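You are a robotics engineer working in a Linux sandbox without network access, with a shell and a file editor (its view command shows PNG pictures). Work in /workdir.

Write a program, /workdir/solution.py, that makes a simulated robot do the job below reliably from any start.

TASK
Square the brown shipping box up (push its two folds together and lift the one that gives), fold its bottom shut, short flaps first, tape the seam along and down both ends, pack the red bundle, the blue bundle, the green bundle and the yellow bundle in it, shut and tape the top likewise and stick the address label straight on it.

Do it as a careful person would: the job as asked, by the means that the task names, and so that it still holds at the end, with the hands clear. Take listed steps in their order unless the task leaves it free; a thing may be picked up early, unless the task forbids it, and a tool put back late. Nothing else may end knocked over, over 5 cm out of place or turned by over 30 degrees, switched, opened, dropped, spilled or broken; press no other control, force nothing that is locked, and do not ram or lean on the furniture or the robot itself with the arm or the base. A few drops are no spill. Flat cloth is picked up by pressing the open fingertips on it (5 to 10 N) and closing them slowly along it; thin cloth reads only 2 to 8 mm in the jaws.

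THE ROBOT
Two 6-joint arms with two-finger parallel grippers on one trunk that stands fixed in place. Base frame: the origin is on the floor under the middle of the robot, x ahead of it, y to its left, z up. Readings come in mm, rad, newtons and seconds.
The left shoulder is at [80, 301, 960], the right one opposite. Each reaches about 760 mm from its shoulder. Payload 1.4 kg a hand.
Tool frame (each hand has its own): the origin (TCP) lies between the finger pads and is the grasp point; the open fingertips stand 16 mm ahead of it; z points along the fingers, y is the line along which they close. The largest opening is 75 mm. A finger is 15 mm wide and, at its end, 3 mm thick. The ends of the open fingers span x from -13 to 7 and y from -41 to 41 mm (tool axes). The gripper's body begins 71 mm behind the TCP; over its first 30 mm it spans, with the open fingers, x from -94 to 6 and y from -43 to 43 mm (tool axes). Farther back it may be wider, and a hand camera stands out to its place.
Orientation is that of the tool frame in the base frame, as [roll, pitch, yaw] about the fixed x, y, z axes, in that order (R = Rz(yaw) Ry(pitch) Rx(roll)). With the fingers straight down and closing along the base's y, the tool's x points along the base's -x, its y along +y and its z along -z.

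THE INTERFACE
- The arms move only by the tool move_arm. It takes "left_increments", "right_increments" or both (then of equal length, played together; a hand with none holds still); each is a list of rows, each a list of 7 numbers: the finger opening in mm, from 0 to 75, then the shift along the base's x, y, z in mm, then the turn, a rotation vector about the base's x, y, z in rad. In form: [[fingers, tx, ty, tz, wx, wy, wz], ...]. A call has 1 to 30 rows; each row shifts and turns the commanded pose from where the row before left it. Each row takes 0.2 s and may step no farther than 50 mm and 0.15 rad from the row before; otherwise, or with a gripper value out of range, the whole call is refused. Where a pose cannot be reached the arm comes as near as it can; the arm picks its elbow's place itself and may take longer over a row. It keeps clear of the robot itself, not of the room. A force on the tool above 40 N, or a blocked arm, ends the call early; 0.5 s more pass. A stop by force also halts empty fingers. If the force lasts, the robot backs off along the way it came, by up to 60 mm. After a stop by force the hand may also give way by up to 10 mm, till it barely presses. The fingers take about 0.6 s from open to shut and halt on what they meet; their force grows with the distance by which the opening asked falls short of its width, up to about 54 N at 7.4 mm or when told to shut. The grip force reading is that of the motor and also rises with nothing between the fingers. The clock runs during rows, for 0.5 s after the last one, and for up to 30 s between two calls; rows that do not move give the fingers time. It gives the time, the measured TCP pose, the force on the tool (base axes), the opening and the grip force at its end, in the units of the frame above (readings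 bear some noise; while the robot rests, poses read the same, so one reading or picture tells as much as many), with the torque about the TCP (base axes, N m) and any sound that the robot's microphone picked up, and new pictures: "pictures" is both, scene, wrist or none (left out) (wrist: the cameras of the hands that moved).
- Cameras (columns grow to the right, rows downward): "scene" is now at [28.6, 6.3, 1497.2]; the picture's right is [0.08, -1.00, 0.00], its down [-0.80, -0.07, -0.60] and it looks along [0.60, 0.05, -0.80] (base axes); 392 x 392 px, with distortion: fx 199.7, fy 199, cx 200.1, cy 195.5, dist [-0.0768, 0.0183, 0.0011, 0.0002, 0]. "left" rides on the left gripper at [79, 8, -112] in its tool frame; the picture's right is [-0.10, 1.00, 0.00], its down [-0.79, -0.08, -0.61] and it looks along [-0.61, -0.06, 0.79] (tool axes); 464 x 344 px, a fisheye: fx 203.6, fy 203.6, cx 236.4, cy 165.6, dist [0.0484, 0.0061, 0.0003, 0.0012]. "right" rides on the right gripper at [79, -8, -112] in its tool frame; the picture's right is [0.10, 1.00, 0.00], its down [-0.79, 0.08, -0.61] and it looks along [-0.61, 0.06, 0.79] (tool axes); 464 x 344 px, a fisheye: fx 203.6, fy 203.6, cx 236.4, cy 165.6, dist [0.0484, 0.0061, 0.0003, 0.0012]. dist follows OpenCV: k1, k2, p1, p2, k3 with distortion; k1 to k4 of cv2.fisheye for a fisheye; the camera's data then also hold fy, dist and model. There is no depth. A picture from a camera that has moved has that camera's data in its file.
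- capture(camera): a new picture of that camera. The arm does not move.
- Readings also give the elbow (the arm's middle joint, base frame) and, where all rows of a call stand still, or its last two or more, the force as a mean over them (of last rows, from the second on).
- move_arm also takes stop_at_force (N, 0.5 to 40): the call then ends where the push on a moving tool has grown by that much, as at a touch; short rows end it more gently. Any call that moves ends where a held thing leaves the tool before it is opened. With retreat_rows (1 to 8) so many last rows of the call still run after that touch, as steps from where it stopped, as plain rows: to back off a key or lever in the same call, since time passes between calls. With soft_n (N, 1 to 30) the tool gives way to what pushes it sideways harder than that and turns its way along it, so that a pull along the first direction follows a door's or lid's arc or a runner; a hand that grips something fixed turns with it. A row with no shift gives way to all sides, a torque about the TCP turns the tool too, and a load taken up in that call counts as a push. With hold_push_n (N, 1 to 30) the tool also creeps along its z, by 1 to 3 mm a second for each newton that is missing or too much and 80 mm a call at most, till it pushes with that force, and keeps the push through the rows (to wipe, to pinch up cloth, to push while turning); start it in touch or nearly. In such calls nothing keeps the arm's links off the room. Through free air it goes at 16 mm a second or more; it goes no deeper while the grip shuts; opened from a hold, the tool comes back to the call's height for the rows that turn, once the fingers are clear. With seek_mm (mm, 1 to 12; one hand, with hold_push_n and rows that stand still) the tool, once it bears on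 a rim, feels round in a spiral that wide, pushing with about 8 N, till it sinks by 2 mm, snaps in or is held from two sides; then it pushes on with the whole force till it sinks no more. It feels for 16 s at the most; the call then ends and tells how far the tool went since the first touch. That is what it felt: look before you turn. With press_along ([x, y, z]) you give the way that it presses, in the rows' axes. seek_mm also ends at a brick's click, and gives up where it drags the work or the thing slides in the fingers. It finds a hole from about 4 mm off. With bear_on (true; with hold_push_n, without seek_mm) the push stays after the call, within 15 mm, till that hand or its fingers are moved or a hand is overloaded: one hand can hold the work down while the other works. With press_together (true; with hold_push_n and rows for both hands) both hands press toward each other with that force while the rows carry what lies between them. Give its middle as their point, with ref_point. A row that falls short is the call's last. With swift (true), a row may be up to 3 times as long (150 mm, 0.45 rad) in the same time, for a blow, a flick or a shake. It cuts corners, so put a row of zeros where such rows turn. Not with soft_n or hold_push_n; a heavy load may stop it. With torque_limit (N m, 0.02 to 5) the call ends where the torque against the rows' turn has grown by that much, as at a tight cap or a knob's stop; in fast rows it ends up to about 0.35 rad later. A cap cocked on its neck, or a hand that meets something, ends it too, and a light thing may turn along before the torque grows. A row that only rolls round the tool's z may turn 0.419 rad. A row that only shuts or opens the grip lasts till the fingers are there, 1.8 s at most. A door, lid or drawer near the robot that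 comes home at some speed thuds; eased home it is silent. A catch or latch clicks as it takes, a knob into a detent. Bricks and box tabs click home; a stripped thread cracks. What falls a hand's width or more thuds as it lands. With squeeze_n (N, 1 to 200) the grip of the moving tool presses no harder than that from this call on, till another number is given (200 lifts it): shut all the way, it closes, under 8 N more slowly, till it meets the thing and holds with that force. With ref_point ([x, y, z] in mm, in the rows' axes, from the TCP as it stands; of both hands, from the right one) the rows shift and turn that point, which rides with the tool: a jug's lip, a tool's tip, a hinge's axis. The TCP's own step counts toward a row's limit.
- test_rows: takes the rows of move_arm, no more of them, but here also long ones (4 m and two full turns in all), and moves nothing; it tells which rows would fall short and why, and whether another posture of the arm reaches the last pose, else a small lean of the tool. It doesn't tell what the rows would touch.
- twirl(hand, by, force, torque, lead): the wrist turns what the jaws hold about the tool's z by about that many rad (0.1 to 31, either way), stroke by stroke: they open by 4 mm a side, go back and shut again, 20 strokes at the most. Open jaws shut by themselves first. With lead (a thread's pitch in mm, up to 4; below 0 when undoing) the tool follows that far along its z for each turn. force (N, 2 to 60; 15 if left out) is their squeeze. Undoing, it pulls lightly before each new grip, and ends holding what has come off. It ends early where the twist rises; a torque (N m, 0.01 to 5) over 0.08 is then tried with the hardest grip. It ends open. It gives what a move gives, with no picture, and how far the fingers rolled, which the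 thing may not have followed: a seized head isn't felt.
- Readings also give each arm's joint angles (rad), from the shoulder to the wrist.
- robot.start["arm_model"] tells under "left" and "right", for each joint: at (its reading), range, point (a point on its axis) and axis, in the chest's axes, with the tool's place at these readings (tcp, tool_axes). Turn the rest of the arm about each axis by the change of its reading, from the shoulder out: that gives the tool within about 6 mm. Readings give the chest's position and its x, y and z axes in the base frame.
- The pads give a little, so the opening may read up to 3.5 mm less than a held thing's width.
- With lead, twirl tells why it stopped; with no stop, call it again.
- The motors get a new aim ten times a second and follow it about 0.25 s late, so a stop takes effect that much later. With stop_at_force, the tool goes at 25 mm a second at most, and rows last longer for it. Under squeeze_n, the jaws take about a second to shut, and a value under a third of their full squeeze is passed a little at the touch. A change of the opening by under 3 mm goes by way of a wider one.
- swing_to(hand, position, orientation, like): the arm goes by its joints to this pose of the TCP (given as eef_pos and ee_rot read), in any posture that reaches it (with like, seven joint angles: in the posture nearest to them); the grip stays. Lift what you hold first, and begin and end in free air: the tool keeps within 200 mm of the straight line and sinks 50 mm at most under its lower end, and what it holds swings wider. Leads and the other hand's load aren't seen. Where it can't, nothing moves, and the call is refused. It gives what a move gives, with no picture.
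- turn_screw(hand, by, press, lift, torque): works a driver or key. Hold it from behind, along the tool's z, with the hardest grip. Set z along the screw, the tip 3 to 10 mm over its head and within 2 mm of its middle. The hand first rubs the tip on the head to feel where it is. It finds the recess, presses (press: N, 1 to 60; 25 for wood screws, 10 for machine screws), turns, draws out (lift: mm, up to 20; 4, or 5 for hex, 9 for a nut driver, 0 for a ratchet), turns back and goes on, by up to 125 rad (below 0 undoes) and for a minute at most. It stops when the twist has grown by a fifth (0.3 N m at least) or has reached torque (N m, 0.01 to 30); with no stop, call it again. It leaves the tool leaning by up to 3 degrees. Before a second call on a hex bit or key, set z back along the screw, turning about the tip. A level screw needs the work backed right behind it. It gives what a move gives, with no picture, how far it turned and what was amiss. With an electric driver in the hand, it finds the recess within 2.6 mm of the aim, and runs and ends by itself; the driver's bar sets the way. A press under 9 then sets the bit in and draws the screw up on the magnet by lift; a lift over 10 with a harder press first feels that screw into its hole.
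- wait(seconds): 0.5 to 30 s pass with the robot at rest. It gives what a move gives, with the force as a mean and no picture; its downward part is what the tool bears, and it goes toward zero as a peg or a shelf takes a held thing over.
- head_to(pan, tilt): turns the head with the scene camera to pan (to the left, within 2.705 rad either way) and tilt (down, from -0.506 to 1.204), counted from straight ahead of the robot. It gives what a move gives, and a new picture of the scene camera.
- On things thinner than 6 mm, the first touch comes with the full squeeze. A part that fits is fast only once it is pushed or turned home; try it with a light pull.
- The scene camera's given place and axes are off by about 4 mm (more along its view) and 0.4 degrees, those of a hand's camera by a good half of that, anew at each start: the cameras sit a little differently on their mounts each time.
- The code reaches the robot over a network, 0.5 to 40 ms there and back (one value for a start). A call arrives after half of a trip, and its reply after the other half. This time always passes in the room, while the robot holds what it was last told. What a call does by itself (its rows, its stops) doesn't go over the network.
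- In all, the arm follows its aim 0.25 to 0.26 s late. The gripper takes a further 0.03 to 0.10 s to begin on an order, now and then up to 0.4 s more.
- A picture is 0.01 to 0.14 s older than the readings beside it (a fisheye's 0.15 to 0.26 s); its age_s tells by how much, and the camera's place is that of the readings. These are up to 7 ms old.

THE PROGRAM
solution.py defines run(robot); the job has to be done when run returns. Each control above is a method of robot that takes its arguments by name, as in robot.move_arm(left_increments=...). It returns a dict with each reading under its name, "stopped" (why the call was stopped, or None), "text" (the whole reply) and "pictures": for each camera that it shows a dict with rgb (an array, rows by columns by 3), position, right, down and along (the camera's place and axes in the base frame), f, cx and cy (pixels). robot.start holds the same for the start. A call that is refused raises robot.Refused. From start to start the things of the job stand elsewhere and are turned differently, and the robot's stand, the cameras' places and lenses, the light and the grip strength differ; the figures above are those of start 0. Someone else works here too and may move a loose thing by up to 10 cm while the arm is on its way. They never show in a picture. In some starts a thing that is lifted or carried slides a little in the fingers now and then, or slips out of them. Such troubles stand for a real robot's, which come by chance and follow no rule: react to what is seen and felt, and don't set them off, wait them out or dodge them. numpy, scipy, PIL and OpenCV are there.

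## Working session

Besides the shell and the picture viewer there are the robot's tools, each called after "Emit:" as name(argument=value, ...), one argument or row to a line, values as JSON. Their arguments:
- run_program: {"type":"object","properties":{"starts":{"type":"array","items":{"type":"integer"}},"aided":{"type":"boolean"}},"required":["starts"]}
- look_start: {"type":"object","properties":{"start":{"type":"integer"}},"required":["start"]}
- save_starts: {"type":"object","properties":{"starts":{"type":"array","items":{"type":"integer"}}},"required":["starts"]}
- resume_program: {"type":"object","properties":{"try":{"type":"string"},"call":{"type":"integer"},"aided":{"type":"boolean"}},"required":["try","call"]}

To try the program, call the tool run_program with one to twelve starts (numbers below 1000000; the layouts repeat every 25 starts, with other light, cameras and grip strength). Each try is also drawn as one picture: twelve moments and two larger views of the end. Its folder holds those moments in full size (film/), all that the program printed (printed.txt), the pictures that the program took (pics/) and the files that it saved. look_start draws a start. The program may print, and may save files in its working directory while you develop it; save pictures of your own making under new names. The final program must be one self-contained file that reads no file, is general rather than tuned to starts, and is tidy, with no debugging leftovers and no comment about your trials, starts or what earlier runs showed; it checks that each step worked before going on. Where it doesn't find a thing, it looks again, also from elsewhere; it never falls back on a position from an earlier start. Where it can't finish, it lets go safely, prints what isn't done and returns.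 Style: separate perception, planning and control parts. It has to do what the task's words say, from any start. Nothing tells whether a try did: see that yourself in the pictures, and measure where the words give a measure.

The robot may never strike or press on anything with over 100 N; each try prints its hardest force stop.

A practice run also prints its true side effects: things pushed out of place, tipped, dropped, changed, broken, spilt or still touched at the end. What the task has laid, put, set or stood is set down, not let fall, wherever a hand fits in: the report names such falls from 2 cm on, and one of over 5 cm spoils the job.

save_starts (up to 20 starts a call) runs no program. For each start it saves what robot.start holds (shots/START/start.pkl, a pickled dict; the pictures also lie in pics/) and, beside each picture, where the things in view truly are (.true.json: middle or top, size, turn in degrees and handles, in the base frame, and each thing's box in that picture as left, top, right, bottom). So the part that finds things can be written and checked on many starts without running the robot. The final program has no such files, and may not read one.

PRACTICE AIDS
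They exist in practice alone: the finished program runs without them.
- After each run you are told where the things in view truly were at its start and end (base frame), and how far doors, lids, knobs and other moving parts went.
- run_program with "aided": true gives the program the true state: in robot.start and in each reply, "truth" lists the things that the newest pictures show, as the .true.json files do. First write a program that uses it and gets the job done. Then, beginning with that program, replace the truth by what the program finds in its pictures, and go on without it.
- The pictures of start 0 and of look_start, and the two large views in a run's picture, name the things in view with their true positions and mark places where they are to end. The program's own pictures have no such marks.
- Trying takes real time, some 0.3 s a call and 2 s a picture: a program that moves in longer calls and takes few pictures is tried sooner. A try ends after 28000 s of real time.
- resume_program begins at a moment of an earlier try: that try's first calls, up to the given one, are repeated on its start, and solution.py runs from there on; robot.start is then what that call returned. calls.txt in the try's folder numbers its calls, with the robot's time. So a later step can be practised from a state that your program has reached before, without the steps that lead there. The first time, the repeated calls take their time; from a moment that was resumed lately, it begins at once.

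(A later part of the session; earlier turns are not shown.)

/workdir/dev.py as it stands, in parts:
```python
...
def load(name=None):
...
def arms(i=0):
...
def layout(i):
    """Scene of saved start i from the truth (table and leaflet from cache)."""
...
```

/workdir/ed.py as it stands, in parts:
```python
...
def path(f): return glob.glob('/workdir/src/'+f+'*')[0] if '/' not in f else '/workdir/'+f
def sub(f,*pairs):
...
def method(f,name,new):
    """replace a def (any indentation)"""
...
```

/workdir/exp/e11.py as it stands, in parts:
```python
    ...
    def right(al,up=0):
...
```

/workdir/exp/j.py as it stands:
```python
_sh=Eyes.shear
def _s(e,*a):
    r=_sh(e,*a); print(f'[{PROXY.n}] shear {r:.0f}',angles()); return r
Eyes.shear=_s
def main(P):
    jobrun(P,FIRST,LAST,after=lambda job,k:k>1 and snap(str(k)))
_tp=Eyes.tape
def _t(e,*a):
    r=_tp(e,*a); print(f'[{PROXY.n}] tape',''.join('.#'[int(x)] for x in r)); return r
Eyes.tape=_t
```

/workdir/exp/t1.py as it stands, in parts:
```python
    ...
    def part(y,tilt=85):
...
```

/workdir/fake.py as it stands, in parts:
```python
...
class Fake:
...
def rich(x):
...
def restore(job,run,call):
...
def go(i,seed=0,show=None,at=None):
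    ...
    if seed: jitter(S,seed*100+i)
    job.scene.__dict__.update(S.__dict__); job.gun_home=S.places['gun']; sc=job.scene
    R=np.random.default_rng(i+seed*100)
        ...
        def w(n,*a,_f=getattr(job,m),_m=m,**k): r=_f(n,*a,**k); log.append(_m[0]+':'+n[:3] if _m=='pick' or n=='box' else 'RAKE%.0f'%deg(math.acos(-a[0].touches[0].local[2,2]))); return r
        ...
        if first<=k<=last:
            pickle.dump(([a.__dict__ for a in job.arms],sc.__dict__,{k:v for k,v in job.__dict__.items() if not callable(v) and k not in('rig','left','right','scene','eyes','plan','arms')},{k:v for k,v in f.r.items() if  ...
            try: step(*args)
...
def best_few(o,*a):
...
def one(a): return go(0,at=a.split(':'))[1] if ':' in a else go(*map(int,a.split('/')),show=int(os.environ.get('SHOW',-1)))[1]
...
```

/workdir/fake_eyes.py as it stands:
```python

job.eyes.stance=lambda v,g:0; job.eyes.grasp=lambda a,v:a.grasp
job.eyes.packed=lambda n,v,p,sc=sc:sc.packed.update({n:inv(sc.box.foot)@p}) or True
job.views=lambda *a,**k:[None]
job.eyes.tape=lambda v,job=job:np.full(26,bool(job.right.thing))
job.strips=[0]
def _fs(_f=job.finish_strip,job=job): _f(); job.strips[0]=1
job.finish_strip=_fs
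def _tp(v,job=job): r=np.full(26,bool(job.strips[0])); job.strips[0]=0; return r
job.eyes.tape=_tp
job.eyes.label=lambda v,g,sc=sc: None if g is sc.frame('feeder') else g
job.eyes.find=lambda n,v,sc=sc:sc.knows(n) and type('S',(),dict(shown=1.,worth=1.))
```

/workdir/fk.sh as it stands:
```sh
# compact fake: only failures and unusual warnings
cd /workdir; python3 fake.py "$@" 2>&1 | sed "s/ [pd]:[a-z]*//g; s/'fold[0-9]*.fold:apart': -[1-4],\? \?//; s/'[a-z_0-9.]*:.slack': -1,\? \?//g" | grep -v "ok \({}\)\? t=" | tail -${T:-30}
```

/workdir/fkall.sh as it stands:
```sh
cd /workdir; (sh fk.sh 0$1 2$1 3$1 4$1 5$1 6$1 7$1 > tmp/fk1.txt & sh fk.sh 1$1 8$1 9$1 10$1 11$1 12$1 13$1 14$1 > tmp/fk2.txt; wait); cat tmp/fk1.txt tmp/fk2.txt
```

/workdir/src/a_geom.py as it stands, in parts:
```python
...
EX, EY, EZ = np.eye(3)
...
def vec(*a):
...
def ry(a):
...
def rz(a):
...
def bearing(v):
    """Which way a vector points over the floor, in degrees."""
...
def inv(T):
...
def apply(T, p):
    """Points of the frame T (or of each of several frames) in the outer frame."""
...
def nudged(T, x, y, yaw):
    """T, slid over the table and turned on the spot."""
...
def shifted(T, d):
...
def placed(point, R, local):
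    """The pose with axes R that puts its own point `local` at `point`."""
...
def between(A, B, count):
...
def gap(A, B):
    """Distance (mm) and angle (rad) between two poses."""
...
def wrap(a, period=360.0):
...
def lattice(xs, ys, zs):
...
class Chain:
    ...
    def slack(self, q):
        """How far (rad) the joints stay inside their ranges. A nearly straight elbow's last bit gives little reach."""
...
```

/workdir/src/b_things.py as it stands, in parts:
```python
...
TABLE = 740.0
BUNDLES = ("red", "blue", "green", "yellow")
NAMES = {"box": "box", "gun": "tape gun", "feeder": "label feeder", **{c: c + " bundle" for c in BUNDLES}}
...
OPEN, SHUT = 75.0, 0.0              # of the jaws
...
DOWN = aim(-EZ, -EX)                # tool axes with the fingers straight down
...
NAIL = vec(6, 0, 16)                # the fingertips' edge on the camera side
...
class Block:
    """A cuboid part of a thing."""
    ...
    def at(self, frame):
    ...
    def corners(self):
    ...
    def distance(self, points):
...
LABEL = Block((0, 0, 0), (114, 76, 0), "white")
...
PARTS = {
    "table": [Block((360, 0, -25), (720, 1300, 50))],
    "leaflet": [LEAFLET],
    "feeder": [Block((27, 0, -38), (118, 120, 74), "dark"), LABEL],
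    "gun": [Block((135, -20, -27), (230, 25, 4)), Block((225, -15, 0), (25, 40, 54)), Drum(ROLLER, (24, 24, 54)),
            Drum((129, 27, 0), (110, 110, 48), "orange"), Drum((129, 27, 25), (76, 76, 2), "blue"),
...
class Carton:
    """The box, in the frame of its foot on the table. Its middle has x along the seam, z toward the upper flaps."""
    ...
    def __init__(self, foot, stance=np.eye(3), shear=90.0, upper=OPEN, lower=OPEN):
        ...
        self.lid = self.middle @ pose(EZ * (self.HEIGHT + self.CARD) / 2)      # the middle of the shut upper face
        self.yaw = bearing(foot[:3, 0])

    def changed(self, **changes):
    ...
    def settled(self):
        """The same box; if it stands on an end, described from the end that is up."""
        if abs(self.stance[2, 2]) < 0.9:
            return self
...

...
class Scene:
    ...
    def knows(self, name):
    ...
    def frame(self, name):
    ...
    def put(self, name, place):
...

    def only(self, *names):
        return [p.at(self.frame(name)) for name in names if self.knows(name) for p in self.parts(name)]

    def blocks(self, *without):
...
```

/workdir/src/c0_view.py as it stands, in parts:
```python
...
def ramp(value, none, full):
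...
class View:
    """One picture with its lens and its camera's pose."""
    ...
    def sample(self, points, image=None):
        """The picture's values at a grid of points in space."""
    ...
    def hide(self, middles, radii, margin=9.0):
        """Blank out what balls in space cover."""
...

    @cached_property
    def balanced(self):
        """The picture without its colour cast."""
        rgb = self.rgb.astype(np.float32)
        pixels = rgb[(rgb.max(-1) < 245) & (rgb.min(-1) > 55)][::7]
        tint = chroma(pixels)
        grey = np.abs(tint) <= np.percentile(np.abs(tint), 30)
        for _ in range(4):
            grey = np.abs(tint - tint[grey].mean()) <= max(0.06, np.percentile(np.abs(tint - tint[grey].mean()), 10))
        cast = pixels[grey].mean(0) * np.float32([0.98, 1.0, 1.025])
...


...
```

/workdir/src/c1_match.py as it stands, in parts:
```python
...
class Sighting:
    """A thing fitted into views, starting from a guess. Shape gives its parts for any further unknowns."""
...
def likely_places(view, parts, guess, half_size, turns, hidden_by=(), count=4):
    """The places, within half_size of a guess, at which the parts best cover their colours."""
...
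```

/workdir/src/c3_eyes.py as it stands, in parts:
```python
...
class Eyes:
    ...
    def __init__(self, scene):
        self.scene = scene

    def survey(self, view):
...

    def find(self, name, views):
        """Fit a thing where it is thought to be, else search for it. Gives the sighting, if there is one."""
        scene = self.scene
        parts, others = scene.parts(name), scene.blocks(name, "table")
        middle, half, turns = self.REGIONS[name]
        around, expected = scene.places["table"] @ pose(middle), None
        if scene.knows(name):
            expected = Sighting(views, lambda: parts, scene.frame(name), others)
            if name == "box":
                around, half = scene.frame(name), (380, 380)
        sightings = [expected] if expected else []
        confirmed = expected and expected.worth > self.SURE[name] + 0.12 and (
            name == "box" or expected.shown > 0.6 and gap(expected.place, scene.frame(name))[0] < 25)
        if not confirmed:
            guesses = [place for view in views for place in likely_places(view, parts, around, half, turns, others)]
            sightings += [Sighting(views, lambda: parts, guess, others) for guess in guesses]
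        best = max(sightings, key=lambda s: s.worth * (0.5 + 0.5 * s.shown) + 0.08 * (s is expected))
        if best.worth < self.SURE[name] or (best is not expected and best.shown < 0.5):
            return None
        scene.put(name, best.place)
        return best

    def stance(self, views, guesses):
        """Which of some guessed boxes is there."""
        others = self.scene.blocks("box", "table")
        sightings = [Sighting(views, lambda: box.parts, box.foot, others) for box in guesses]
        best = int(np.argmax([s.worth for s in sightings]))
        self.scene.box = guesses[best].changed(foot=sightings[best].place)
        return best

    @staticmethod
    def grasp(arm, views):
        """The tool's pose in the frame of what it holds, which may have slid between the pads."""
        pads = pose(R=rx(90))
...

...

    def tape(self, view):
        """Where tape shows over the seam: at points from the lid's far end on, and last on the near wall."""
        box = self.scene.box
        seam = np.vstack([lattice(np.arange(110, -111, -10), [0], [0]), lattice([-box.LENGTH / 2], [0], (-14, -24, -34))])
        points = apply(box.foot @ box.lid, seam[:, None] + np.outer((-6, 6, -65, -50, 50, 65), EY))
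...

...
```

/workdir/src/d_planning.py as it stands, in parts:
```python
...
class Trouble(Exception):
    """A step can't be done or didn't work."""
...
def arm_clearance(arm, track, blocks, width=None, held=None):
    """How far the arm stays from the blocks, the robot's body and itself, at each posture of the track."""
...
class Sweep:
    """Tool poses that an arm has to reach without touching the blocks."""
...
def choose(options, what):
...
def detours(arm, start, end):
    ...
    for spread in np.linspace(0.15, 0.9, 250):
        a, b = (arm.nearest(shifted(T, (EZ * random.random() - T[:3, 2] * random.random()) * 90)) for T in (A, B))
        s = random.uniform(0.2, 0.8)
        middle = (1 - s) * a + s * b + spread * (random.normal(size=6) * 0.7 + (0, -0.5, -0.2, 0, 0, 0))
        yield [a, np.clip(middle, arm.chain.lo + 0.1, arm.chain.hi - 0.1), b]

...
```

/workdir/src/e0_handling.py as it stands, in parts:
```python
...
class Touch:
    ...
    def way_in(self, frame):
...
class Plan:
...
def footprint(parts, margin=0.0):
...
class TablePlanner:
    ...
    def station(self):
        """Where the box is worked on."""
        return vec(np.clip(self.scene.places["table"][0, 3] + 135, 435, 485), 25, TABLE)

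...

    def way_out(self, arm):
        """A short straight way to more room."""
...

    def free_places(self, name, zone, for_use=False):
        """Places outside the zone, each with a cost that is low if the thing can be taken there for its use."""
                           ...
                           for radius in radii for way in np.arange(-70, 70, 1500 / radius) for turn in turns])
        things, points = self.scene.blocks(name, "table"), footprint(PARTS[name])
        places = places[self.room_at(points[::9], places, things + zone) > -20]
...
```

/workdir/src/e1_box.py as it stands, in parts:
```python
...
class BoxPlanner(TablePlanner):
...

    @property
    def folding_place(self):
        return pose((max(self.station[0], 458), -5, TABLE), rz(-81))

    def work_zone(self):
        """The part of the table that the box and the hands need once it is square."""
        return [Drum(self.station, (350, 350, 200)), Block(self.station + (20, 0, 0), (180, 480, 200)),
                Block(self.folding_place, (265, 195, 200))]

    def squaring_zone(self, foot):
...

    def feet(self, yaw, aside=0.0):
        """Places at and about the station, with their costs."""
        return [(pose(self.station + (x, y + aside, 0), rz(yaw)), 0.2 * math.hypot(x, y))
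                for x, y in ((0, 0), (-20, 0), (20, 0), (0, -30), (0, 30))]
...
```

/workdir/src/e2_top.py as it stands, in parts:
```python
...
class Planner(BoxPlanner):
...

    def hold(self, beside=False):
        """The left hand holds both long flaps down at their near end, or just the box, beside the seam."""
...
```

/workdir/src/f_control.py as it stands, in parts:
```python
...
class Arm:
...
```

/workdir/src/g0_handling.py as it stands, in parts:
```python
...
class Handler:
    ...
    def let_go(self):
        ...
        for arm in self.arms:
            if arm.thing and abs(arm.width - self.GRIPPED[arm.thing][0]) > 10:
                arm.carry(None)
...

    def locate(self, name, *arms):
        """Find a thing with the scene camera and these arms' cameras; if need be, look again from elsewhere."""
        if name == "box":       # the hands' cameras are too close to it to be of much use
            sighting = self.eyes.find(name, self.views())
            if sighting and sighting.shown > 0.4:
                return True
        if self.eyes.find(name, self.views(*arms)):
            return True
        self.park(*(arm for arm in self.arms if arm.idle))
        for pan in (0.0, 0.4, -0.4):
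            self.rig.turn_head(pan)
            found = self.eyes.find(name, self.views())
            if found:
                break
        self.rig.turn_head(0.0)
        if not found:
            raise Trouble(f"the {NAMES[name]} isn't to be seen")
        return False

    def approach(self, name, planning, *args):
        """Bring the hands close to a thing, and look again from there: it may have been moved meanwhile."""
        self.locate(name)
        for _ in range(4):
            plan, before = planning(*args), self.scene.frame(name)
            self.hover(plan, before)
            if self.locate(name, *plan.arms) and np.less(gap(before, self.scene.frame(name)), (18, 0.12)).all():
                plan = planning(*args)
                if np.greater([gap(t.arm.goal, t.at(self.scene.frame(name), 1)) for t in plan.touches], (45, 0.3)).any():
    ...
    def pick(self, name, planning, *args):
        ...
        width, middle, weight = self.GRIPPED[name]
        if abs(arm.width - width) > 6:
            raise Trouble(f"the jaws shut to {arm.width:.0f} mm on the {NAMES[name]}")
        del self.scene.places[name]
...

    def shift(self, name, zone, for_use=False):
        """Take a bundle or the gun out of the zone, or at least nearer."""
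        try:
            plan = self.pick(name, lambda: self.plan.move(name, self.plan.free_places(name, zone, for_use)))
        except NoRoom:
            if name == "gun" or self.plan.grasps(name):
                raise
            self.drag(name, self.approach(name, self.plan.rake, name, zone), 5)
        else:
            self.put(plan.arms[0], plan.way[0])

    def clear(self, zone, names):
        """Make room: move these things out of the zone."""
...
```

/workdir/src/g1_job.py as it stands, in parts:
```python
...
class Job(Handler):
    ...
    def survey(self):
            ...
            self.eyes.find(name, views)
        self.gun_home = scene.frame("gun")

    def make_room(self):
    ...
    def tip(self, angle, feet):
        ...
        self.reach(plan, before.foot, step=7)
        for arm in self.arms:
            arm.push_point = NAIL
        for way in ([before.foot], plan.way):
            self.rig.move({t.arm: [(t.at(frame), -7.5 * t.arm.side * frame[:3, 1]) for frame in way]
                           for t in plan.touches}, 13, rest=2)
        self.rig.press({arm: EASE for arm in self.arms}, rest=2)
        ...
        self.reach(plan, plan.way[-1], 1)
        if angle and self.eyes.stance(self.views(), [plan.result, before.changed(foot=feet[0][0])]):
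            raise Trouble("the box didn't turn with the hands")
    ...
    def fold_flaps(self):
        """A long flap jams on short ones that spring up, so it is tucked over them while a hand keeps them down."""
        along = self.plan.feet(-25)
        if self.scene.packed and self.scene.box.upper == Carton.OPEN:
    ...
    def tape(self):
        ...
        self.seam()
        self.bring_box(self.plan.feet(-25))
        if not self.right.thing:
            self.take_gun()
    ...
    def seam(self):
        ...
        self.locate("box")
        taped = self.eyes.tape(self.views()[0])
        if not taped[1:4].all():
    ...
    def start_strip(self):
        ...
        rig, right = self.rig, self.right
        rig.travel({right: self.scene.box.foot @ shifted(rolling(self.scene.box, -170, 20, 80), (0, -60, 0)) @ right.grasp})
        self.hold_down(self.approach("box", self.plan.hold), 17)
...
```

View /workdir/runs/057_start9/film.png

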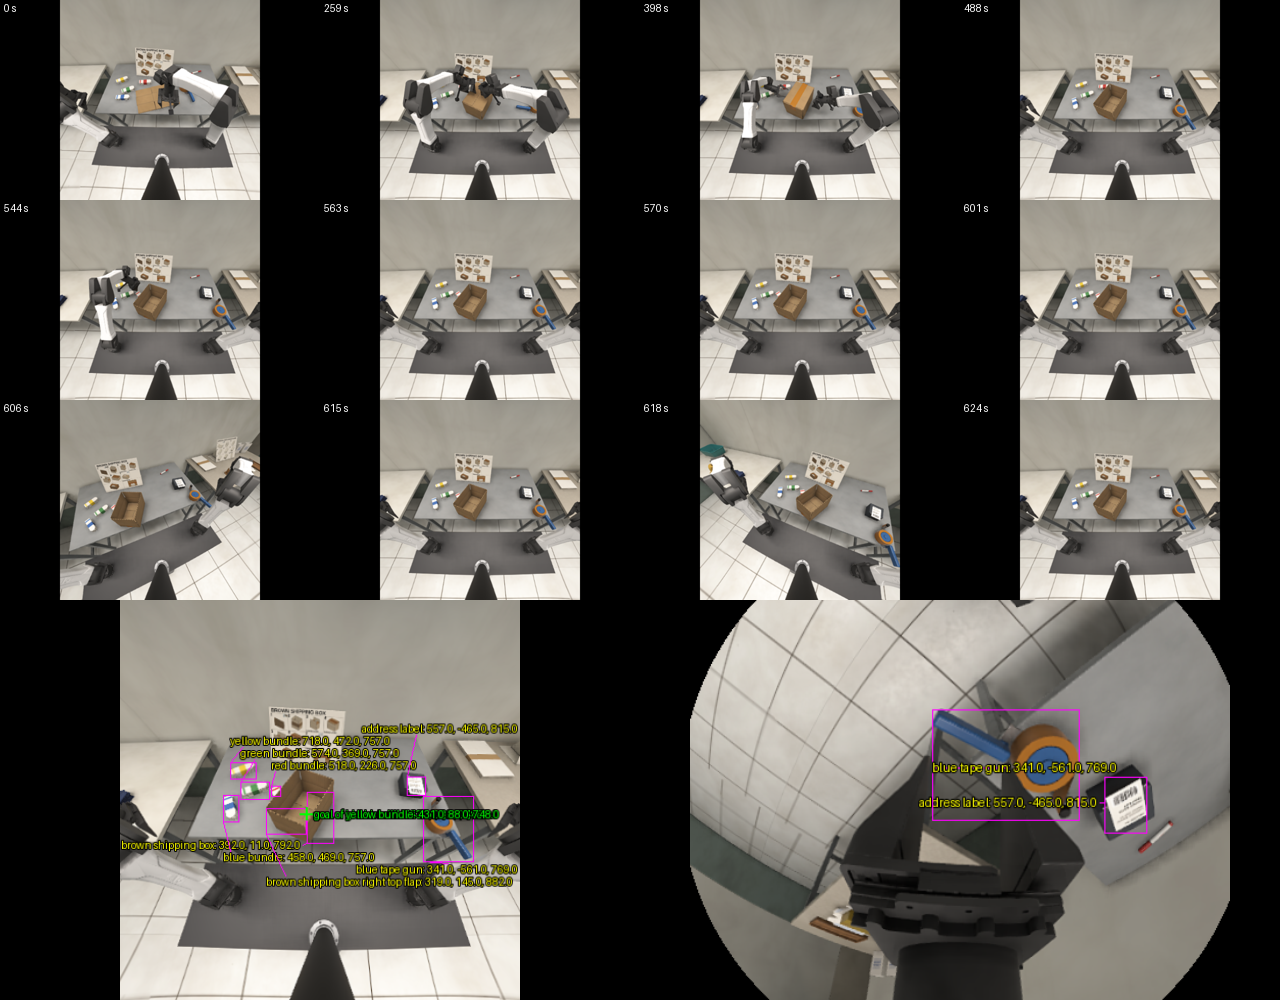

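```bash
cd /workdir && nproc
cat > /tmp/e.py <<'EOF'
exec(open('/workdir/ed.py').read())
method('c3','find','''
    def find(self, name, views):
        """Fit a thing where it is thought to be, else search for it. Gives the sighting, if there is one."""
        scene = self.scene
        parts, others = scene.parts(name), scene.blocks(name, "table")
        middle, half, turns = self.REGIONS[name]
        around, expected = scene.places["table"] @ pose(middle), None
        if scene.knows(name):
            expected = Sighting(views, lambda: parts, scene.frame(name), others)
            if name == "box":
                around, half = scene.frame(name), (380, 380)

        def credible(sighting):
            hidden = expected and expected.shown < 0.6
            strayed = expected and gap(sighting.place, scene.frame(name))[0] > 130
            return sighting.shown > 0.5 and scene.on_table(sighting.place) and not (strayed and (hidden or name == "feeder"))

        sightings = [expected] if expected else []
        confirmed = expected and expected.worth > self.SURE[name] + 0.12 and (
            name == "box" or expected.shown > 0.6 and gap(expected.place, scene.frame(name))[0] < 25)
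        if not confirmed:
            guesses = [place for view in views for place in likely_places(view, parts, around, half, turns, others)]
            sightings += filter(credible, (Sighting(views, lambda: parts, guess, others) for guess in guesses))
        best = max(sightings, key=lambda s: s.worth * (0.5 + 0.5 * s.shown) + 0.08 * (s is expected), default=None)
        if not best or best.worth < self.SURE[name]:
            return None
        scene.put(name, best.place)
        return best
''')
method('c3','stance','''
    def brightness(self, view, box):
        """Of the box's top, against the table's."""
        height = max(part.corners()[:, 2].max() for part in box.parts)
        top = apply(box.foot, lattice(range(-60, 61, 10), range(-60, 61, 10), [height]))
        table = apply(self.scene.places["table"], lattice(range(30, 400, 20), range(-600, 600, 20), [0]))
        return np.divide(*(np.median(view.sample(points[None]).mean(-1)) for points in (top, table)))

    def stance(self, view, guesses):
        """Which of some guessed boxes is there. Their outlines are alike, but an open end looks dark, a shut one taped."""
        def fit(box):
            sighting = Sighting([view], lambda: box.parts, box.foot, self.scene.blocks("box", "table"))
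            box = box.changed(foot=sighting.place)
            lit = ramp(self.brightness(view, box) / self.lit_card, 0.85, 0.97)
            if box.upright and box.upper == box.SHUT:
                return sighting.worth + 0.2 * self.tape(view, box).mean(), box
            return sighting.worth + 0.1 * (1 - lit if box.upright else lit), box

        worths, boxes = zip(*map(fit, guesses))
        self.scene.box = boxes[np.argmax(worths)]
        return np.argmax(worths)
''')
sub('c3','''    def tape(self, view):
''','''    @staticmethod
    def tape(view, box):
''','''        box = self.scene.box
        seam =''','''        seam =''','''        self.scene = scene
''','''        self.scene, self.lit_card = scene, None
''')
sub('b_','''        self.yaw = bearing(foot[:3, 0])
''','''        self.yaw, self.upright = bearing(foot[:3, 0]), abs(stance[2, 2]) > 0.9
''','if abs(self.stance[2, 2]) < 0.9:','if not self.upright:','''    def only(self, *names):''','''    def on_table(self, place):
        return self.only("table")[0].distance(vec(*place[:2, 3], TABLE)) < 90

    def only(self, *names):''')
sub('g1','self.eyes.tape(self.views()[0])','self.eyes.tape(self.views()[0], self.scene.box)',
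 'self.eyes.stance(self.views(), [','self.eyes.stance(self.views()[0], [',
 '''        self.gun_home = scene.frame("gun")
''','''        self.eyes.lit_card, self.gun_home = self.eyes.brightness(views[0], scene.box), scene.frame("gun")
''')
EOF
python3 /tmp/e.py; cat > stance.py <<'EOF'
# stance.py RUN..: margins of the stance test at each recorded quarter turn
import sys; sys.path.insert(0,'/workdir')
from fake import *
for run in sys.argv[1:]:
    L=load(run); prev=None; lit=None
    for i,r in enumerate(L):
        if not r.get('state'): continue
        st=rich(pickle.loads(r['state'])); box=st['scene']['box']
        def view(c,job):
            restore(job,run,c['n']-1); v=View(c['pictures']['scene']); v.pose=v.nominal@st['head']
            for a in job.arms: v.hide(*a.outline(a.q))
            return v
        if lit is None and st['job'].get('gun_home') is not None:
            job=Job(Fake()); lit=job.eyes.brightness(view(r,job),box)
        if prev is not None and box is not None and abs(abs(box.stance[2,2])-abs(prev.stance[2,2]))>.5:
            c=next((x for x in L[i+1:i+4] if 'scene' in x['pictures']),None)
            if c:
                job=Job(Fake()); v=view(c,job); job.eyes.lit_card=lit
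                G=[box.changed(),prev.changed(foot=pose(box.foot[:3,3],prev.foot[:3,:3]))]
                k=job.eyes.stance(v,G); b=job.scene.box; job.eyes.stance(v,G[1:])
                print(run,c['n'],'up ' if abs(box.stance[2,2])>.5 else 'lie',k,'%.2f'%(job.eyes.brightness(v,b)/lit),'%.2f'%job.eyes.tape(v,job.scene.box).mean())
        prev=box
EOF
python3 stance.py 057_start{2,3,4,6,8,9} 055_start{0,2,4,6,8} 053_start{0,3} | paste - - 
```

```text
2
057_start2 166 up  0 0.78 0.00	057_start3 100 up  0 0.92 0.00
057_start3 241 lie 0 1.19 0.29	057_start3 254 up  0 0.82 0.00
057_start4 140 up  1 0.91 0.00	057_start6 148 up  0 0.73 0.00
057_start6 274 lie 0 1.16 0.29	057_start6 287 up  0 0.74 0.00
057_start8 152 up  0 0.83 0.00	057_start8 285 lie 0 1.17 0.25
057_start8 298 up  0 0.79 0.00	057_start9 125 up  0 0.89 0.00
057_start9 245 lie 0 1.17 0.29	057_start9 256 up  0 0.77 0.00
055_start0 140 up  1 1.03 0.00	055_start2 178 up  0 0.75 0.04
055_start4 124 up  0 0.68 0.00	055_start4 161 up  0 0.75 0.00
055_start6 147 up  0 0.79 0.00	055_start6 369 lie 0 1.17 0.29
055_start6 382 up  0 0.73 0.00	055_start8 172 up  0 0.92 0.00
055_start8 297 lie 0 1.19 0.29	055_start8 310 up  0 0.79 0.00
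053_start0 114 up  1 1.02 0.00	053_start0 248 lie 0 1.23 0.25
053_start0 258 up  0 0.82 0.00	053_start3 95 up  1 1.11 0.00
```

```bash
cd /workdir && cat > /tmp/e.py <<'EOF'
exec(open('/workdir/ed.py').read())
sub('c3','0.85, 0.97)','0.98, 1.14)','+ 0.1 * (1 - lit if','+ 0.06 * (1 - lit if','0.2 * self.tape(view, box).mean()','0.2 * ramp(self.tape(view, box).mean(), 0.3, 0.8)',
'''        self.scene.box = boxes[np.argmax(worths)]
        return np.argmax(worths)
''','''        best = int(worths[1] > worths[0] + 0.03)
        self.scene.box = boxes[best]
        return not best
''','''    def stance(self, view, guesses):
        """Which of some guessed boxes is there. Their outlines are alike, but an open end looks dark, a shut one taped."""''',
'''    def turned(self, view, after, before):
        """Whether the box was turned. Its outlines are alike, but an open end looks dark, and a shut one taped."""''','map(fit, guesses))\n        best = int','map(fit, (after, before)))\n        best = int')
sub('g1','if angle and self.eyes.stance(self.views()[0], [plan.result, before.changed(foot=feet[0][0])]):','if angle and not self.eyes.turned(self.views()[0], plan.result, before.changed(foot=feet[0][0])):',
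 'along = self.plan.feet(-25)','along = self.plan.taping_feet','''        self.bring_box(self.plan.feet(-25))
''','''        self.bring_box(self.plan.taping_feet, (32, 0.15) if self.plan.can_tape() else (5, 0.03))
''','''rig.travel({right: self.scene.box.foot @ shifted(rolling(self.scene.box, -170, 20, 80), (0, -60, 0)) @ right.grasp})''',
'''rig.travel({right: self.scene.box.foot @ shifted(rolling(self.scene.box, -168, 20, 78), (0, -60, 0)) @ right.grasp})''')
sub('e0','+ 135, 435, 485)','+ 120, 435, 470)')
sub('e2','''    def hold(self, beside=False):''','''    @property
    def taping_feet(self):
        return self.feet(np.interp(self.station[0], (435, 470), (-26, -32)))

    def can_tape(self):
        farthest = self.scene.box.foot @ rolling(self.scene.box, -175, 10, 87) @ self.TAPING_GRASP
        return Sweep(self.right, [farthest], OPEN).reach() > 5

    def hold(self, beside=False):''')
sub('./fake_eyes.py','job.eyes.stance=lambda v,g:0','job.eyes.turned=lambda *a:True','def _tp(v,job=job)','def _tp(v,b,job=job)')
method('e0','grasps','''
    def grasps(self, name, pitches=(15, 30, 42, 50), offsets=(0, -25, -45), place=None):
        """The best ways to take a bundle or the gun where it lies, or from a given place: (merit, touch)."""
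        def option(arm, local, width, cost):
            touch = Touch(arm, local, width)
            return touch, cost, self.sweeps(arm, touch.way_in(self.scene.frame(name) if place is None else place), width, name)

        if name == "gun":
            options = [option(self.right, pose((u, 0, -4), ry(-pitch) @ DOWN), width, 0.05 * (pitch - u - width))
                       for pitch, u, width in product(pitches, (30, 10), (55, 42))]
        else:
            options = [option(self.left, pose(R=rz(turn)) @ placed((u, 0, -8), ry(-pitch) @ DOWN, NAIL), width,
                              -0.1 * u - 0.5 * (width - 72))
                       for turn, pitch, u, width in product((0, 180), pitches, offsets, (72, 60))]
        return best_few(options, 8 if place is None else 1)
''')
method('e0','rake','''
    def rake(self, name, zone, least_merit=-np.inf):
        """Press on a bundle that can't be grasped where it lies, and draw it nearer and into line with the arm."""
        arm, now = self.left, self.scene.frame(name)
        things, out = self.scene.blocks(name, "table"), bearing(now[:3, 3] - arm.chain.base)
        ways, options = [], []
        for heading, far, turn in product(range(-90, 91, 15), (40, 80, 120, 170), (-50, -25, 0, 25, 50)):
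            way = between(now, nudged(now, *(rz(out + heading) @ EX * -far)[:2], turn), 5)
            room = self.room_at(footprint(PARTS[name]), way, things)
            if room[1:].min() > min(room[0] - 1, 8):
                reach = way[-1][:3, 3] - arm.chain.base
                askew = abs(wrap(bearing(way[-1][:3, 0]) - bearing(reach), 180))
                beside = self.room_at(footprint(PARTS[name], 18), way[-1:], things + zone)[0]
                ways.append((0.15 * max(0, math.hypot(*reach[:2]) + 2 * askew - 570) + 12 * ramp(beside, 15, -15)
                             + 0.02 * far, way))
        for cost, way in sorted(ways, key=lambda w: w[0])[:50]:
            merit = max([-10, *(merit for merit, _ in self.grasps(name, (30, 48), (0, -45), way[-1]))])
            for pitch, u in product((30, 45, 55) if merit > least_merit else (), (-35, 0, 35)):
                touch = Touch(arm, placed((u, 0, 17), now[:3, :3].T @ rz(out) @ ry(-pitch) @ DOWN, NAIL), 24)
                poses = [touch.at(now, 1), *(touch.at(frame) for frame in way)]
                options.append((Plan([touch], way[1:]), cost + abs(u) / 12 - merit, self.sweeps(arm, poses, touch.width, name)))
        return choose(options, f"draw the {NAMES[name]} nearer")
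''')
EOF
python3 /tmp/e.py; WHY=1 SHOW=7 TO=10 T=20 python3 fake.py 057_start9:257:7 057_start9:300:7 2>&1 | cut -c1-250;  sh fk.sh 057_start4:249:5
```

```text
057_start9/0 ok RAKE30 p:red p:blu p:gre RAKE45 p:yel  t=137 cpu=12
057_start9/0 ok RAKE45 p:red p:red p:blu p:gre RAKE45 p:yel {'pack368.reach:lred': 0} t=169 cpu=16
057_start4/0 FAIL 5 taping the bottom: there is no free way for the right arm @start_strip300<tape278 box[470.  25.] -32
    right [ 428. -448.  821.] q[-30.  41.  89.  54.  81.  69.] slack j4:34@0  apart [530.58]
    right [ 574. -104. 1147.] q[ 11.  19.  79.   5.  46. -26.] slack j5:44@0  apart [515.69]  t=30 cpu=57
```

View /workdir/tmp/a.png

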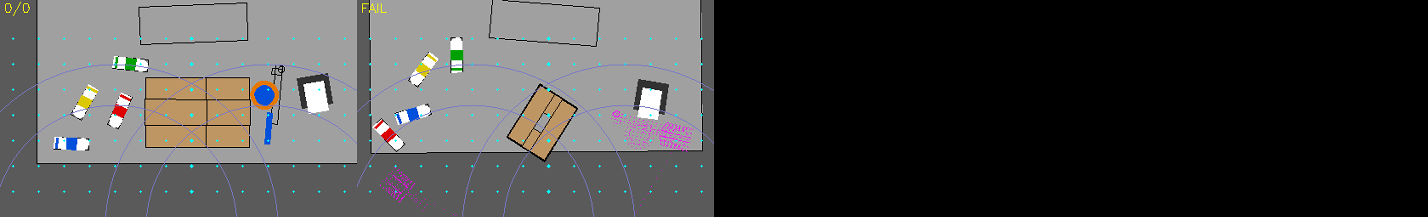

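```bash
cd /workdir && cat > /tmp/e.py <<'EOF'
exec(open('/workdir/ed.py').read())
sub('b_','"dark"), LABEL],','"dark"), LABEL, Block((-45, 0, -38), (20, 72, 74))],')
sub('d_','''        a, b = (arm.nearest(shifted(T, (EZ * random.random() - T[:3, 2] * random.random()) * 90)) for T in (A, B))
''','''        a, b = (arm.nearest(shifted(T, (EZ * random.random() - T[:3, 2] * random.random()) * 90
                                    + random.normal(size=3) * (30, 30, 0))) for T in (A, B))
''')
EOF
python3 /tmp/e.py; sed -n 60,90p dev.py; cat > /tmp/t.py <<'EOF'
import sys; sys.path.insert(0,'/workdir')
from fake import *
for i in range(15):
    S=layout(i); job=Job(Fake()); job.scene.__dict__.update(S.__dict__); P=job.plan; sc=job.scene; out=[]
    for n in BUNDLES: del sc.places[n]
    for aside in (0,50,400):
        sc.box=Carton(shifted(P.taping_feet[0][0],EY*aside),upper=Carton.AJAR)
        pl=P.free_places('gun',[],True); out.append((len(pl),sum(c<8 for _,c in pl)))
    print(i,'edge',sc.places['table'][:2,3].round(),'feeder',sc.places['feeder'][:2,3].round(),round(bearing(sc.places['feeder'][:3,0])),'gun',sc.places['gun'][:2,3].round(),out,len(P.free_places('gun',P.work_zone(),True)))
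EOF
python3 /tmp/t.py
```

```text
def replay(L): return Rig(Replay(L),Scene())
def viewof(g,r,cam): g.robot.r=r; return g.view(cam)
def off(A,B,per=360): return np.r_[(A-B)[:2,3],wrap(bearing(A[:3,0])-bearing(B[:3,0]),per)].round(1)
def layout(i):
    """Scene of saved start i from the truth (table and leaflet from cache)."""
    S=Scene(); f=f'/workdir/tmp/layout{i}.pkl'
    if not os.path.exists(f):
        L=load(f'037_start{i}') if i in(0,1,2,3,5,7,8,9) else [start(i)]
        v=viewof(replay(L),([r for r in L if r.get('tag')=='scene'] or L)[0],'scene'); E=Eyes(S); E.survey(v)
        if len(L)==1: S.places['table']=pose((*{4:(210,50),6:(260,-50),10:(260,50),11:(260,-50),12:(260,-50),13:(260,100),14:(260,100)}[i],TABLE))
        for n in NAMES: E.find(n,[v])
        S.places.update({k:v@pose(R=rz(180*(k in BUNDLES))) for k,v in true_places(truth0(i)).items()}); pickle.dump((S.places,S.box.foot),open(f,'wb'))
    S.places,foot=pickle.load(open(f,'rb')); S.put('box',foot); S.places.setdefault('gun',pose((450,-330,769),rz(8))); return S
RGB=dict(brown=(190,150,100),white=(255,255,255),red=(220,0,0),blue=(0,80,220),green=(0,160,0),yellow=(220,200,0),orange=(230,120,0),dark=(50,50,50))
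def topview(S,tag='',k=.3,extra=(),dots=()):
    im=np.full((int(850*k),int(1400*k),3),90,np.uint8)
    px=lambda p:np.c_[(750-p[:,1])*k,(950-p[:,0])*k].round().astype(np.int32)
    for b in S.blocks()+list(extra):
        h=cv2.convexHull(px(b.corners()))
        if b.colour or b.half[1]>600: cv2.fillConvexPoly(im,h,RGB.get(b.colour,(160,160,160)))
        if b.colour in(None,'brown'): cv2.polylines(im,[h],True,(0,0,0))
    for x in range(200,900,100):
        for y in range(-600,701,100): cv2.circle(im,tuple(px(np.array([[x,y]]))[0]),1 if y else 2,(0,255,255),-1)
    for s in(1,-1):
        for r in(480,640): cv2.circle(im,tuple(px(np.array([[60,300*s]]))[0]),int(r*k),(120,120,200))
    for d in dots:
        for u in px(d): cv2.circle(im,tuple(u),0,(255,0,255),-1)
    cv2.putText(im,str(tag),(4,14),0,.5,(255,255,0)); return im
def culprit(sw,scene):
    pts,rad_=sw.arm.outline(sw.track,sw.width,sw.held); out=[]
    for n,bl in [(n,scene.only(n)) for n in (*scene.places,'box',*scene.packed)]+[('body',BODY)]:
0 edge [310. -44.] feeder [ 569. -488.] 10 gun [ 448. -301.] [(370, np.int64(349)), (502, np.int64(476)), (1022, np.int64(1004))] 196
1 edge [359. 100.] feeder [ 511. -349.] -18 gun [ 476. -155.] [(0, 0), (9, np.int64(6)), (243, np.int64(234))] 0
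2 edge [259.   4.] feeder [ 500. -427.] -13 gun [ 349. -296.] [(229, np.int64(210)), (311, np.int64(289)), (838, np.int64(809))] 126
3 edge [313. 100.] feeder [ 406. -342.] -25 gun [ 440. -154.] [(59, np.int64(50)), (89, np.int64(79)), (486, np.int64(472))] 34
4 edge [210.  50.] feeder [ 548. -399.] -10 gun [ 484. -231.] [(482, np.int64(458)), (590, np.int64(563)), (1237, np.int64(1202))] 298
5 edge [208.  56.] feeder [ 290. -396.] 6 gun [ 337. -258.] [(407, np.int64(384)), (536, np.int64(509)), (1198, np.int64(1172))] 227
6 edge [260. -50.] feeder [ 435. -470.] 0 gun [ 387. -348.] [(168, np.int64(145)), (297, np.int64(262)), (912, np.int64(883))] 61
7 edge [211.  48.] feeder [ 324. -383.] 4 gun [ 313. -196.] [(300, np.int64(279)), (402, np.int64(378)), (1038, np.int64(1010))] 180
8 edge [262. -48.] feeder [ 402. -512.] 16 gun [ 415. -345.] [(230, np.int64(198)), (388, np.int64(352)), (1000, np.int64(970))] 58
9 edge [313.   8.] feeder [ 557. -465.] -8 gun [ 497. -288.] [(268, np.int64(253)), (377, np.int64(358)), (892, np.int64(880))] 131
10 edge [260.  50.] feeder [ 416. -378.] -36 gun [ 451. -239.] [(70, np.int64(57)), (122, np.int64(105)), (664, np.int64(642))] 36
11 edge [260. -50.] feeder [ 435. -520.] 0 gun [ 388. -398.] [(278, np.int64(245)), (443, np.int64(411)), (1060, np.int64(1034))] 77
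12 edge [260. -50.] feeder [ 553. -482.] -7 gun [ 450. -330.] [(535, np.int64(514)), (690, np.int64(665)), (1307, np.int64(1288))] 318
13 edge [260. 100.] feeder [ 398. -340.] 6 gun [ 373. -177.] [(81, np.int64(71)), (113, np.int64(99)), (567, np.int64(542))] 57
14 edge [260. 100.] feeder [ 535. -362.] 20 gun [ 438. -190.] [(233, np.int64(223)), (293, np.int64(282)), (798, np.int64(780))] 119
```

```bash
cd /workdir && cat > /tmp/e.py <<'EOF'
exec(open('/workdir/ed.py').read())
sub('e2','''    @property
    def taping_feet(self):
        return self.feet(np.interp(self.station[0], (435, 470), (-26, -32)))
''','''    @cached_property
    def taping_feet(self):
        """At the station, or so far to its left that the gun finds room beside the box."""
        for aside in (0, 35, 65):
            feet = self.feet(np.interp(self.station[0], (435, 470), (-26, -32)), aside)
            if len(self.free_places("gun", [Block(feet[0][0], (270, 200, 400))], True, ("box", *BUNDLES))) > 8:
                break
        return feet
''')
sub('e0','def free_places(self, name, zone, for_use=False):','def free_places(self, name, zone, for_use=False, without=()):','things, points = self.scene.blocks(name, "table"), footprint','things, points = self.scene.blocks(name, "table", *without), footprint')
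sub('e0','''    def way_out(self, arm):''','''    def lookouts(self, name):
        """A hand, and poses from which its camera sees what the box may hide from the head."""
        arm = self.left if name in BUNDLES else self.right
        return arm, [pose((x, y * arm.side, 1060), rz(turn * arm.side) @ ry(-55) @ DOWN)
                     for x, y, turn in ((560, 290, -15), (540, 60, -25))]

    def way_out(self, arm):''')
method('g0','locate','''
    def locate(self, name, *arms):
        """Find a thing with the scene camera and these arms' cameras. If need be, look from elsewhere, and tell so."""
        rig = self.rig
        if name == "box":       # the hands' cameras are too close to it to be of much use
            sighting = self.eyes.find(name, self.views())
            if sighting and sighting.shown > 0.4:
                return True
        if self.eyes.find(name, self.views(*arms)):
            return True
        self.park(*(arm for arm in self.arms if arm.idle))
        (arm, lookouts), found = self.plan.lookouts(name), self.eyes.find(name, self.views())
        for lookout in lookouts if arm.idle else ():
            with suppress(NoRoom):
                if not found:
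                    rig.travel({arm: lookout})
                    found = self.eyes.find(name, self.views(arm))
                    self.park(arm)
        for pan in (0.45 * arm.side, -0.45 * arm.side):
            if not found:
                rig.turn_head(pan)
                found = self.eyes.find(name, self.views())
                rig.turn_head(0.0)
        if not found:
            raise Trouble(f"the {NAMES[name]} isn't to be seen")
        return False
''')
sub('g0','''        for arm in self.arms:
            if arm.thing:
                with suppress(Trouble):
                    self.set_aside(arm)
''','''        for arm in 3 * self.arms:
            if arm.thing:
                with suppress(Trouble):
                    self.set_aside(arm)
''')
method('g0','shift','''
    def shift(self, name, zone, for_use=False):
        """Take a bundle or the gun out of the zone, or at least nearer."""
        try:
            plan = self.pick(name, lambda: self.plan.move(name, self.plan.free_places(name, zone, for_use)))
        except NoRoom:
            if name == "gun" or self.plan.grasps(name):
                raise
            self.drag(name, self.approach(name, self.plan.rake, name, zone), 5)
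        else:
            self.put(plan.arms[0], plan.way[0])
''')
EOF
python3 /tmp/e.py; cat > relayout.py <<'EOF'
# relayout.py RUN..: take the planning-check layout from a run's survey
import sys; sys.path.insert(0,'/workdir')
from fake import *
for run in sys.argv[1:]:
    for r in load(run):
        st=r.get('state') and pickle.loads(r['state'])
        if st and st['job'].get('gun_home') is not None:
            st=rich(st); i=int(run.split('start')[1])%25; pickle.dump((st['scene']['places'],st['scene']['box'].foot),open(f'/workdir/tmp/layout{i}.pkl','wb')); print(i,st['scene']['places']['table'][:2,3]); break
EOF
python3 relayout.py 057_start{4,6,9} 052_start10; python3 - <<'EOF'
import sys; sys.path.insert(0,'/workdir')
from fake import *
job=Job(Fake())
for n in('red','gun'):
    a,P=job.plan.lookouts(n)
    for T in P:
        cam=apply(T,vec(79,0,-112)); d=T[:3,:3]@vec(-.61,0,.79); print(np.degrees(a.chain.slack(a.solve(T))).round(),cam.round(),(cam+d*(740-cam[2])/d[2]).round())
EOF
time sh fkall.sh
```

```text
4 [354.58  48.  ]
6 [250.45 -52.  ]
9 [306.97  -4.  ]
10 [259.45  52.  ]
62.0 [ 428.  325. 1060.] [-6182.  2096.   740.]
61.0 [ 416.  118. 1060.] [-5786.  3010.   740.]
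62.0 [ 428. -325. 1060.] [-6182. -2096.   740.]
61.0 [ 416. -118. 1060.] [-5786. -3010.   740.]
0/0 ok RAKE45  t=779 cpu=66
3/0 ok RAKE55 {} t=757 cpu=48
4/0 ok {'roll256.roll:apart': -12, 'finish_strip332.finish_strip:apart': -12, 'finish_strip340.finish_strip:apart': -11} t=841 cpu=56
1/0 ok RAKE30 {'roll256.roll:apart': -49, 'finish_strip332.finish_strip:apart': -46, 'finish_strip340.finish_strip:apart': -45} t=825 cpu=65
8/0 ok RAKE45  t=811 cpu=70
9/0 ok RAKE45 RAKE45 {'pack368.reach:lred': 0} t=813 cpu=74
11/0 ok RAKE30  t=825 cpu=68
real	8m21.139s
user	15m18.675s
sys	0m9.350s
```

```bash
cd /workdir && cat > /tmp/e.py <<'EOF'
exec(open('/workdir/ed.py').read())
sub('e0','''[pose((x, y * arm.side, 1060), rz(turn * arm.side) @ ry(-55) @ DOWN)
                     for x, y, turn in ((560, 290, -15), (540, 60, -25))]''','''[pose((x, y * arm.side, 960), rz(turn * arm.side) @ ry(-pitch) @ DOWN)
                     for x, y, turn, pitch in ((440, 320, -30, 10), (260, 400, 0, -10))]''')
EOF
python3 /tmp/e.py; cat > /tmp/t.py <<'EOF'
import sys; sys.path.insert(0,'/workdir')
from fake import *
job=Job(Fake()); job.scene.__dict__.update(layout(1).__dict__); L,R=job.arms; P=job.plan; sc=job.scene
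for n in (*BUNDLES,'gun'): del sc.places[n]
print([np.degrees(L.chain.slack(L.solve(T))).round() for T in P.lookouts('red')[1]])
R.carry('gun',P.TAPING_GRASP,((110,10,0),4)); R.width=22; L.width=45
for lower in (Carton.OPEN,Carton.SHUT):
  for x,y,yaw in ((435,25,-26),(470,25,-32),(470,25,-28),(470,10,-30),(455,60,-28),(450,75,-26),(445,75,-22),(470,60,-32),(470,90,-32)):
    sc.box=b=Carton(pose((x,y,740),rz(yaw)),upper=Carton.SHUT,lower=lower)
    t=P.hold(True).touches[0]; ql=L.solve(t.at(b.foot)); out=[]
    for s in ((155,10,40),(136,-56,40),(160,-58,42)):
        qr=R.solve(b.foot@rolling(b,*s)@R.grasp); (a,ra),(c,rc)=L.outline(ql),R.outline(qr); D=cdist(a,c)-ra[:,None]-rc-10; i,j=np.unravel_index(D.argmin(),D.shape)
        out.append(f'{D.min():.0f} L{i} R{j if j<15 else apply(inv(R.pose_at(qr)),c[j]).round()} body{arm_clearance(R,qr[None],[])[0]:.0f}')
    print(lower[0],x,y,yaw,'reach',round(Sweep(R,[b.foot@rolling(b,-175,10,87)@R.grasp],75).reach()),*out)
EOF
python3 /tmp/t.py
```

```text
[np.float64(19.0), np.float64(10.0)]
0 435 25 -26 reach 83 33 L3 R[-24.  33.  19.] body36 35 L3 R[-101.   11.   -8.] body51 34 L3 R[-84.  11.  -5.] body37
0 470 25 -32 reach 67 -1 L5 R[-84.   0.  -5.] body62 -3 L4 R[-101.   11.   -8.] body75 -9 L4 R[-101.    0.   -8.] body63
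0 470 25 -28 reach 29 19 L4 R[-24.  32.  19.] body60 26 L4 R[-101.   11.   -8.] body75 24 L3 R[-84.  11.  -5.] body62
0 470 10 -30 reach 52 16 L5 R[-84.  11.  -5.] body62 20 L4 R[-101.   11.   -8.] body75 13 L4 R[-101.   11.   -8.] body63
0 455 60 -28 reach 45 -4 L4 R[-67.  11.  -2.] body48 -5 L3 R[-101.   11.   -8.] body61 -12 L3 R[-101.   11.   -8.] body49
0 450 75 -26 reach 28 -4 L4 R[-24.  20.  19.] body44 -2 L3 R[-101.   11.   -8.] body57 -4 L3 R[-84.  11.  -5.] body45
0 445 75 -22 reach 1 15 L3 R[-24.  32.  19.] body39 19 L3 R[-101.   11.   -8.] body54 19 L3 R[-84.  11.  -5.] body40
0 470 60 -32 reach 52 -20 L5 R[-67.  -0.  -2.] body62 -26 L4 R[-101.   -0.   -8.] body74 -31 L4 R[-101.  -11.   -8.] body64
0 470 90 -32 reach 35 -35 L5 R[-50. -11.   1.] body60 -46 L4 R[-101.  -11.   -8.] body71 -45 L4 R[-84. -11.  -5.] body61
90 435 25 -26 reach 106 36 L3 R[-101.    0.   -8.] body36 42 L2 R[-101.   11.   -8.] body25 35 L1 R[-101.   11.   -8.] body20
90 470 25 -32 reach 119 -6 L3 R[-84.  11.  -5.] body62 8 L3 R[-101.  -11.   -8.] body49 -3 L2 R[-101.   11.   -8.] body37
90 470 25 -28 reach 109 15 L3 R[-101.   11.   -8.] body60 30 L2 R[-101.   11.   -8.] body49 19 L2 R[-101.   11.   -8.] body36
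90 470 10 -30 reach 109 14 L3 R[-101.   11.   -8.] body62 30 L3 R[-101.    0.   -8.] body49 19 L2 R[-101.   11.   -8.] body36
90 455 60 -28 reach 120 -5 L3 R[-84.  11.  -5.] body48 3 L2 R[-101.   11.   -8.] body39 -7 L2 R[-101.   11.   -8.] body26
90 450 75 -26 reach 120 -2 L2 R[-84.  11.  -5.] body44 2 L2 R[-101.    0.   -8.] body35 -7 L2 R[-101.    0.   -8.] body23
90 445 75 -22 reach 97 18 L2 R[-84.  11.  -5.] body39 22 L1 R[-101.   11.   -8.] body33 13 L1 R[-101.   11.   -8.] body22
90 470 60 -32 reach 129 -29 L3 R[-84.  11.  -5.] body63 -15 L3 R[-101.  -11.   -8.] body49 -28 L2 R[-101.   11.   -8.] body37
90 470 90 -32 reach 134 -47 L3 R[-84.  11.  -5.] body60 -8 L2 R[-98.  11. -23.] body49 -24 L2 R[-98.  11. -23.] body37
```

```bash
cd /workdir && cat > /tmp/e.py <<'EOF'
exec(open('/workdir/ed.py').read())
sub('e2','''        for aside in (0, 35, 65):
            feet = self.feet(np.interp(self.station[0], (435, 470), (-26, -32)), aside)
''','''        for farthest, aside, yaw in ((455, -5, -27), (447, 25, -25), (440, 50, -24)):
            feet = self.feet(yaw, aside, min(0, farthest - self.station[0]))
''')
sub('e1','def feet(self, yaw, aside=0.0):','def feet(self, yaw, aside=0.0, ahead=0.0):','(x, y + aside, 0)','(x + ahead, y + aside, 0)')
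sub('g0','''        if abs(arm.width - width) > 6:
''','''        if not width * 0.7 < arm.width < width + 6:
''','if arm.thing and abs(arm.width - self.GRIPPED[arm.thing][0]) > 10:','if arm.thing and arm.width < self.GRIPPED[arm.thing][0] / 2:')
EOF
python3 /tmp/e.py; sh fk.sh 1 4; python3 mk.py exp/j.py
```

```text
1/0 ok RAKE30 {} t=826 cpu=64
```

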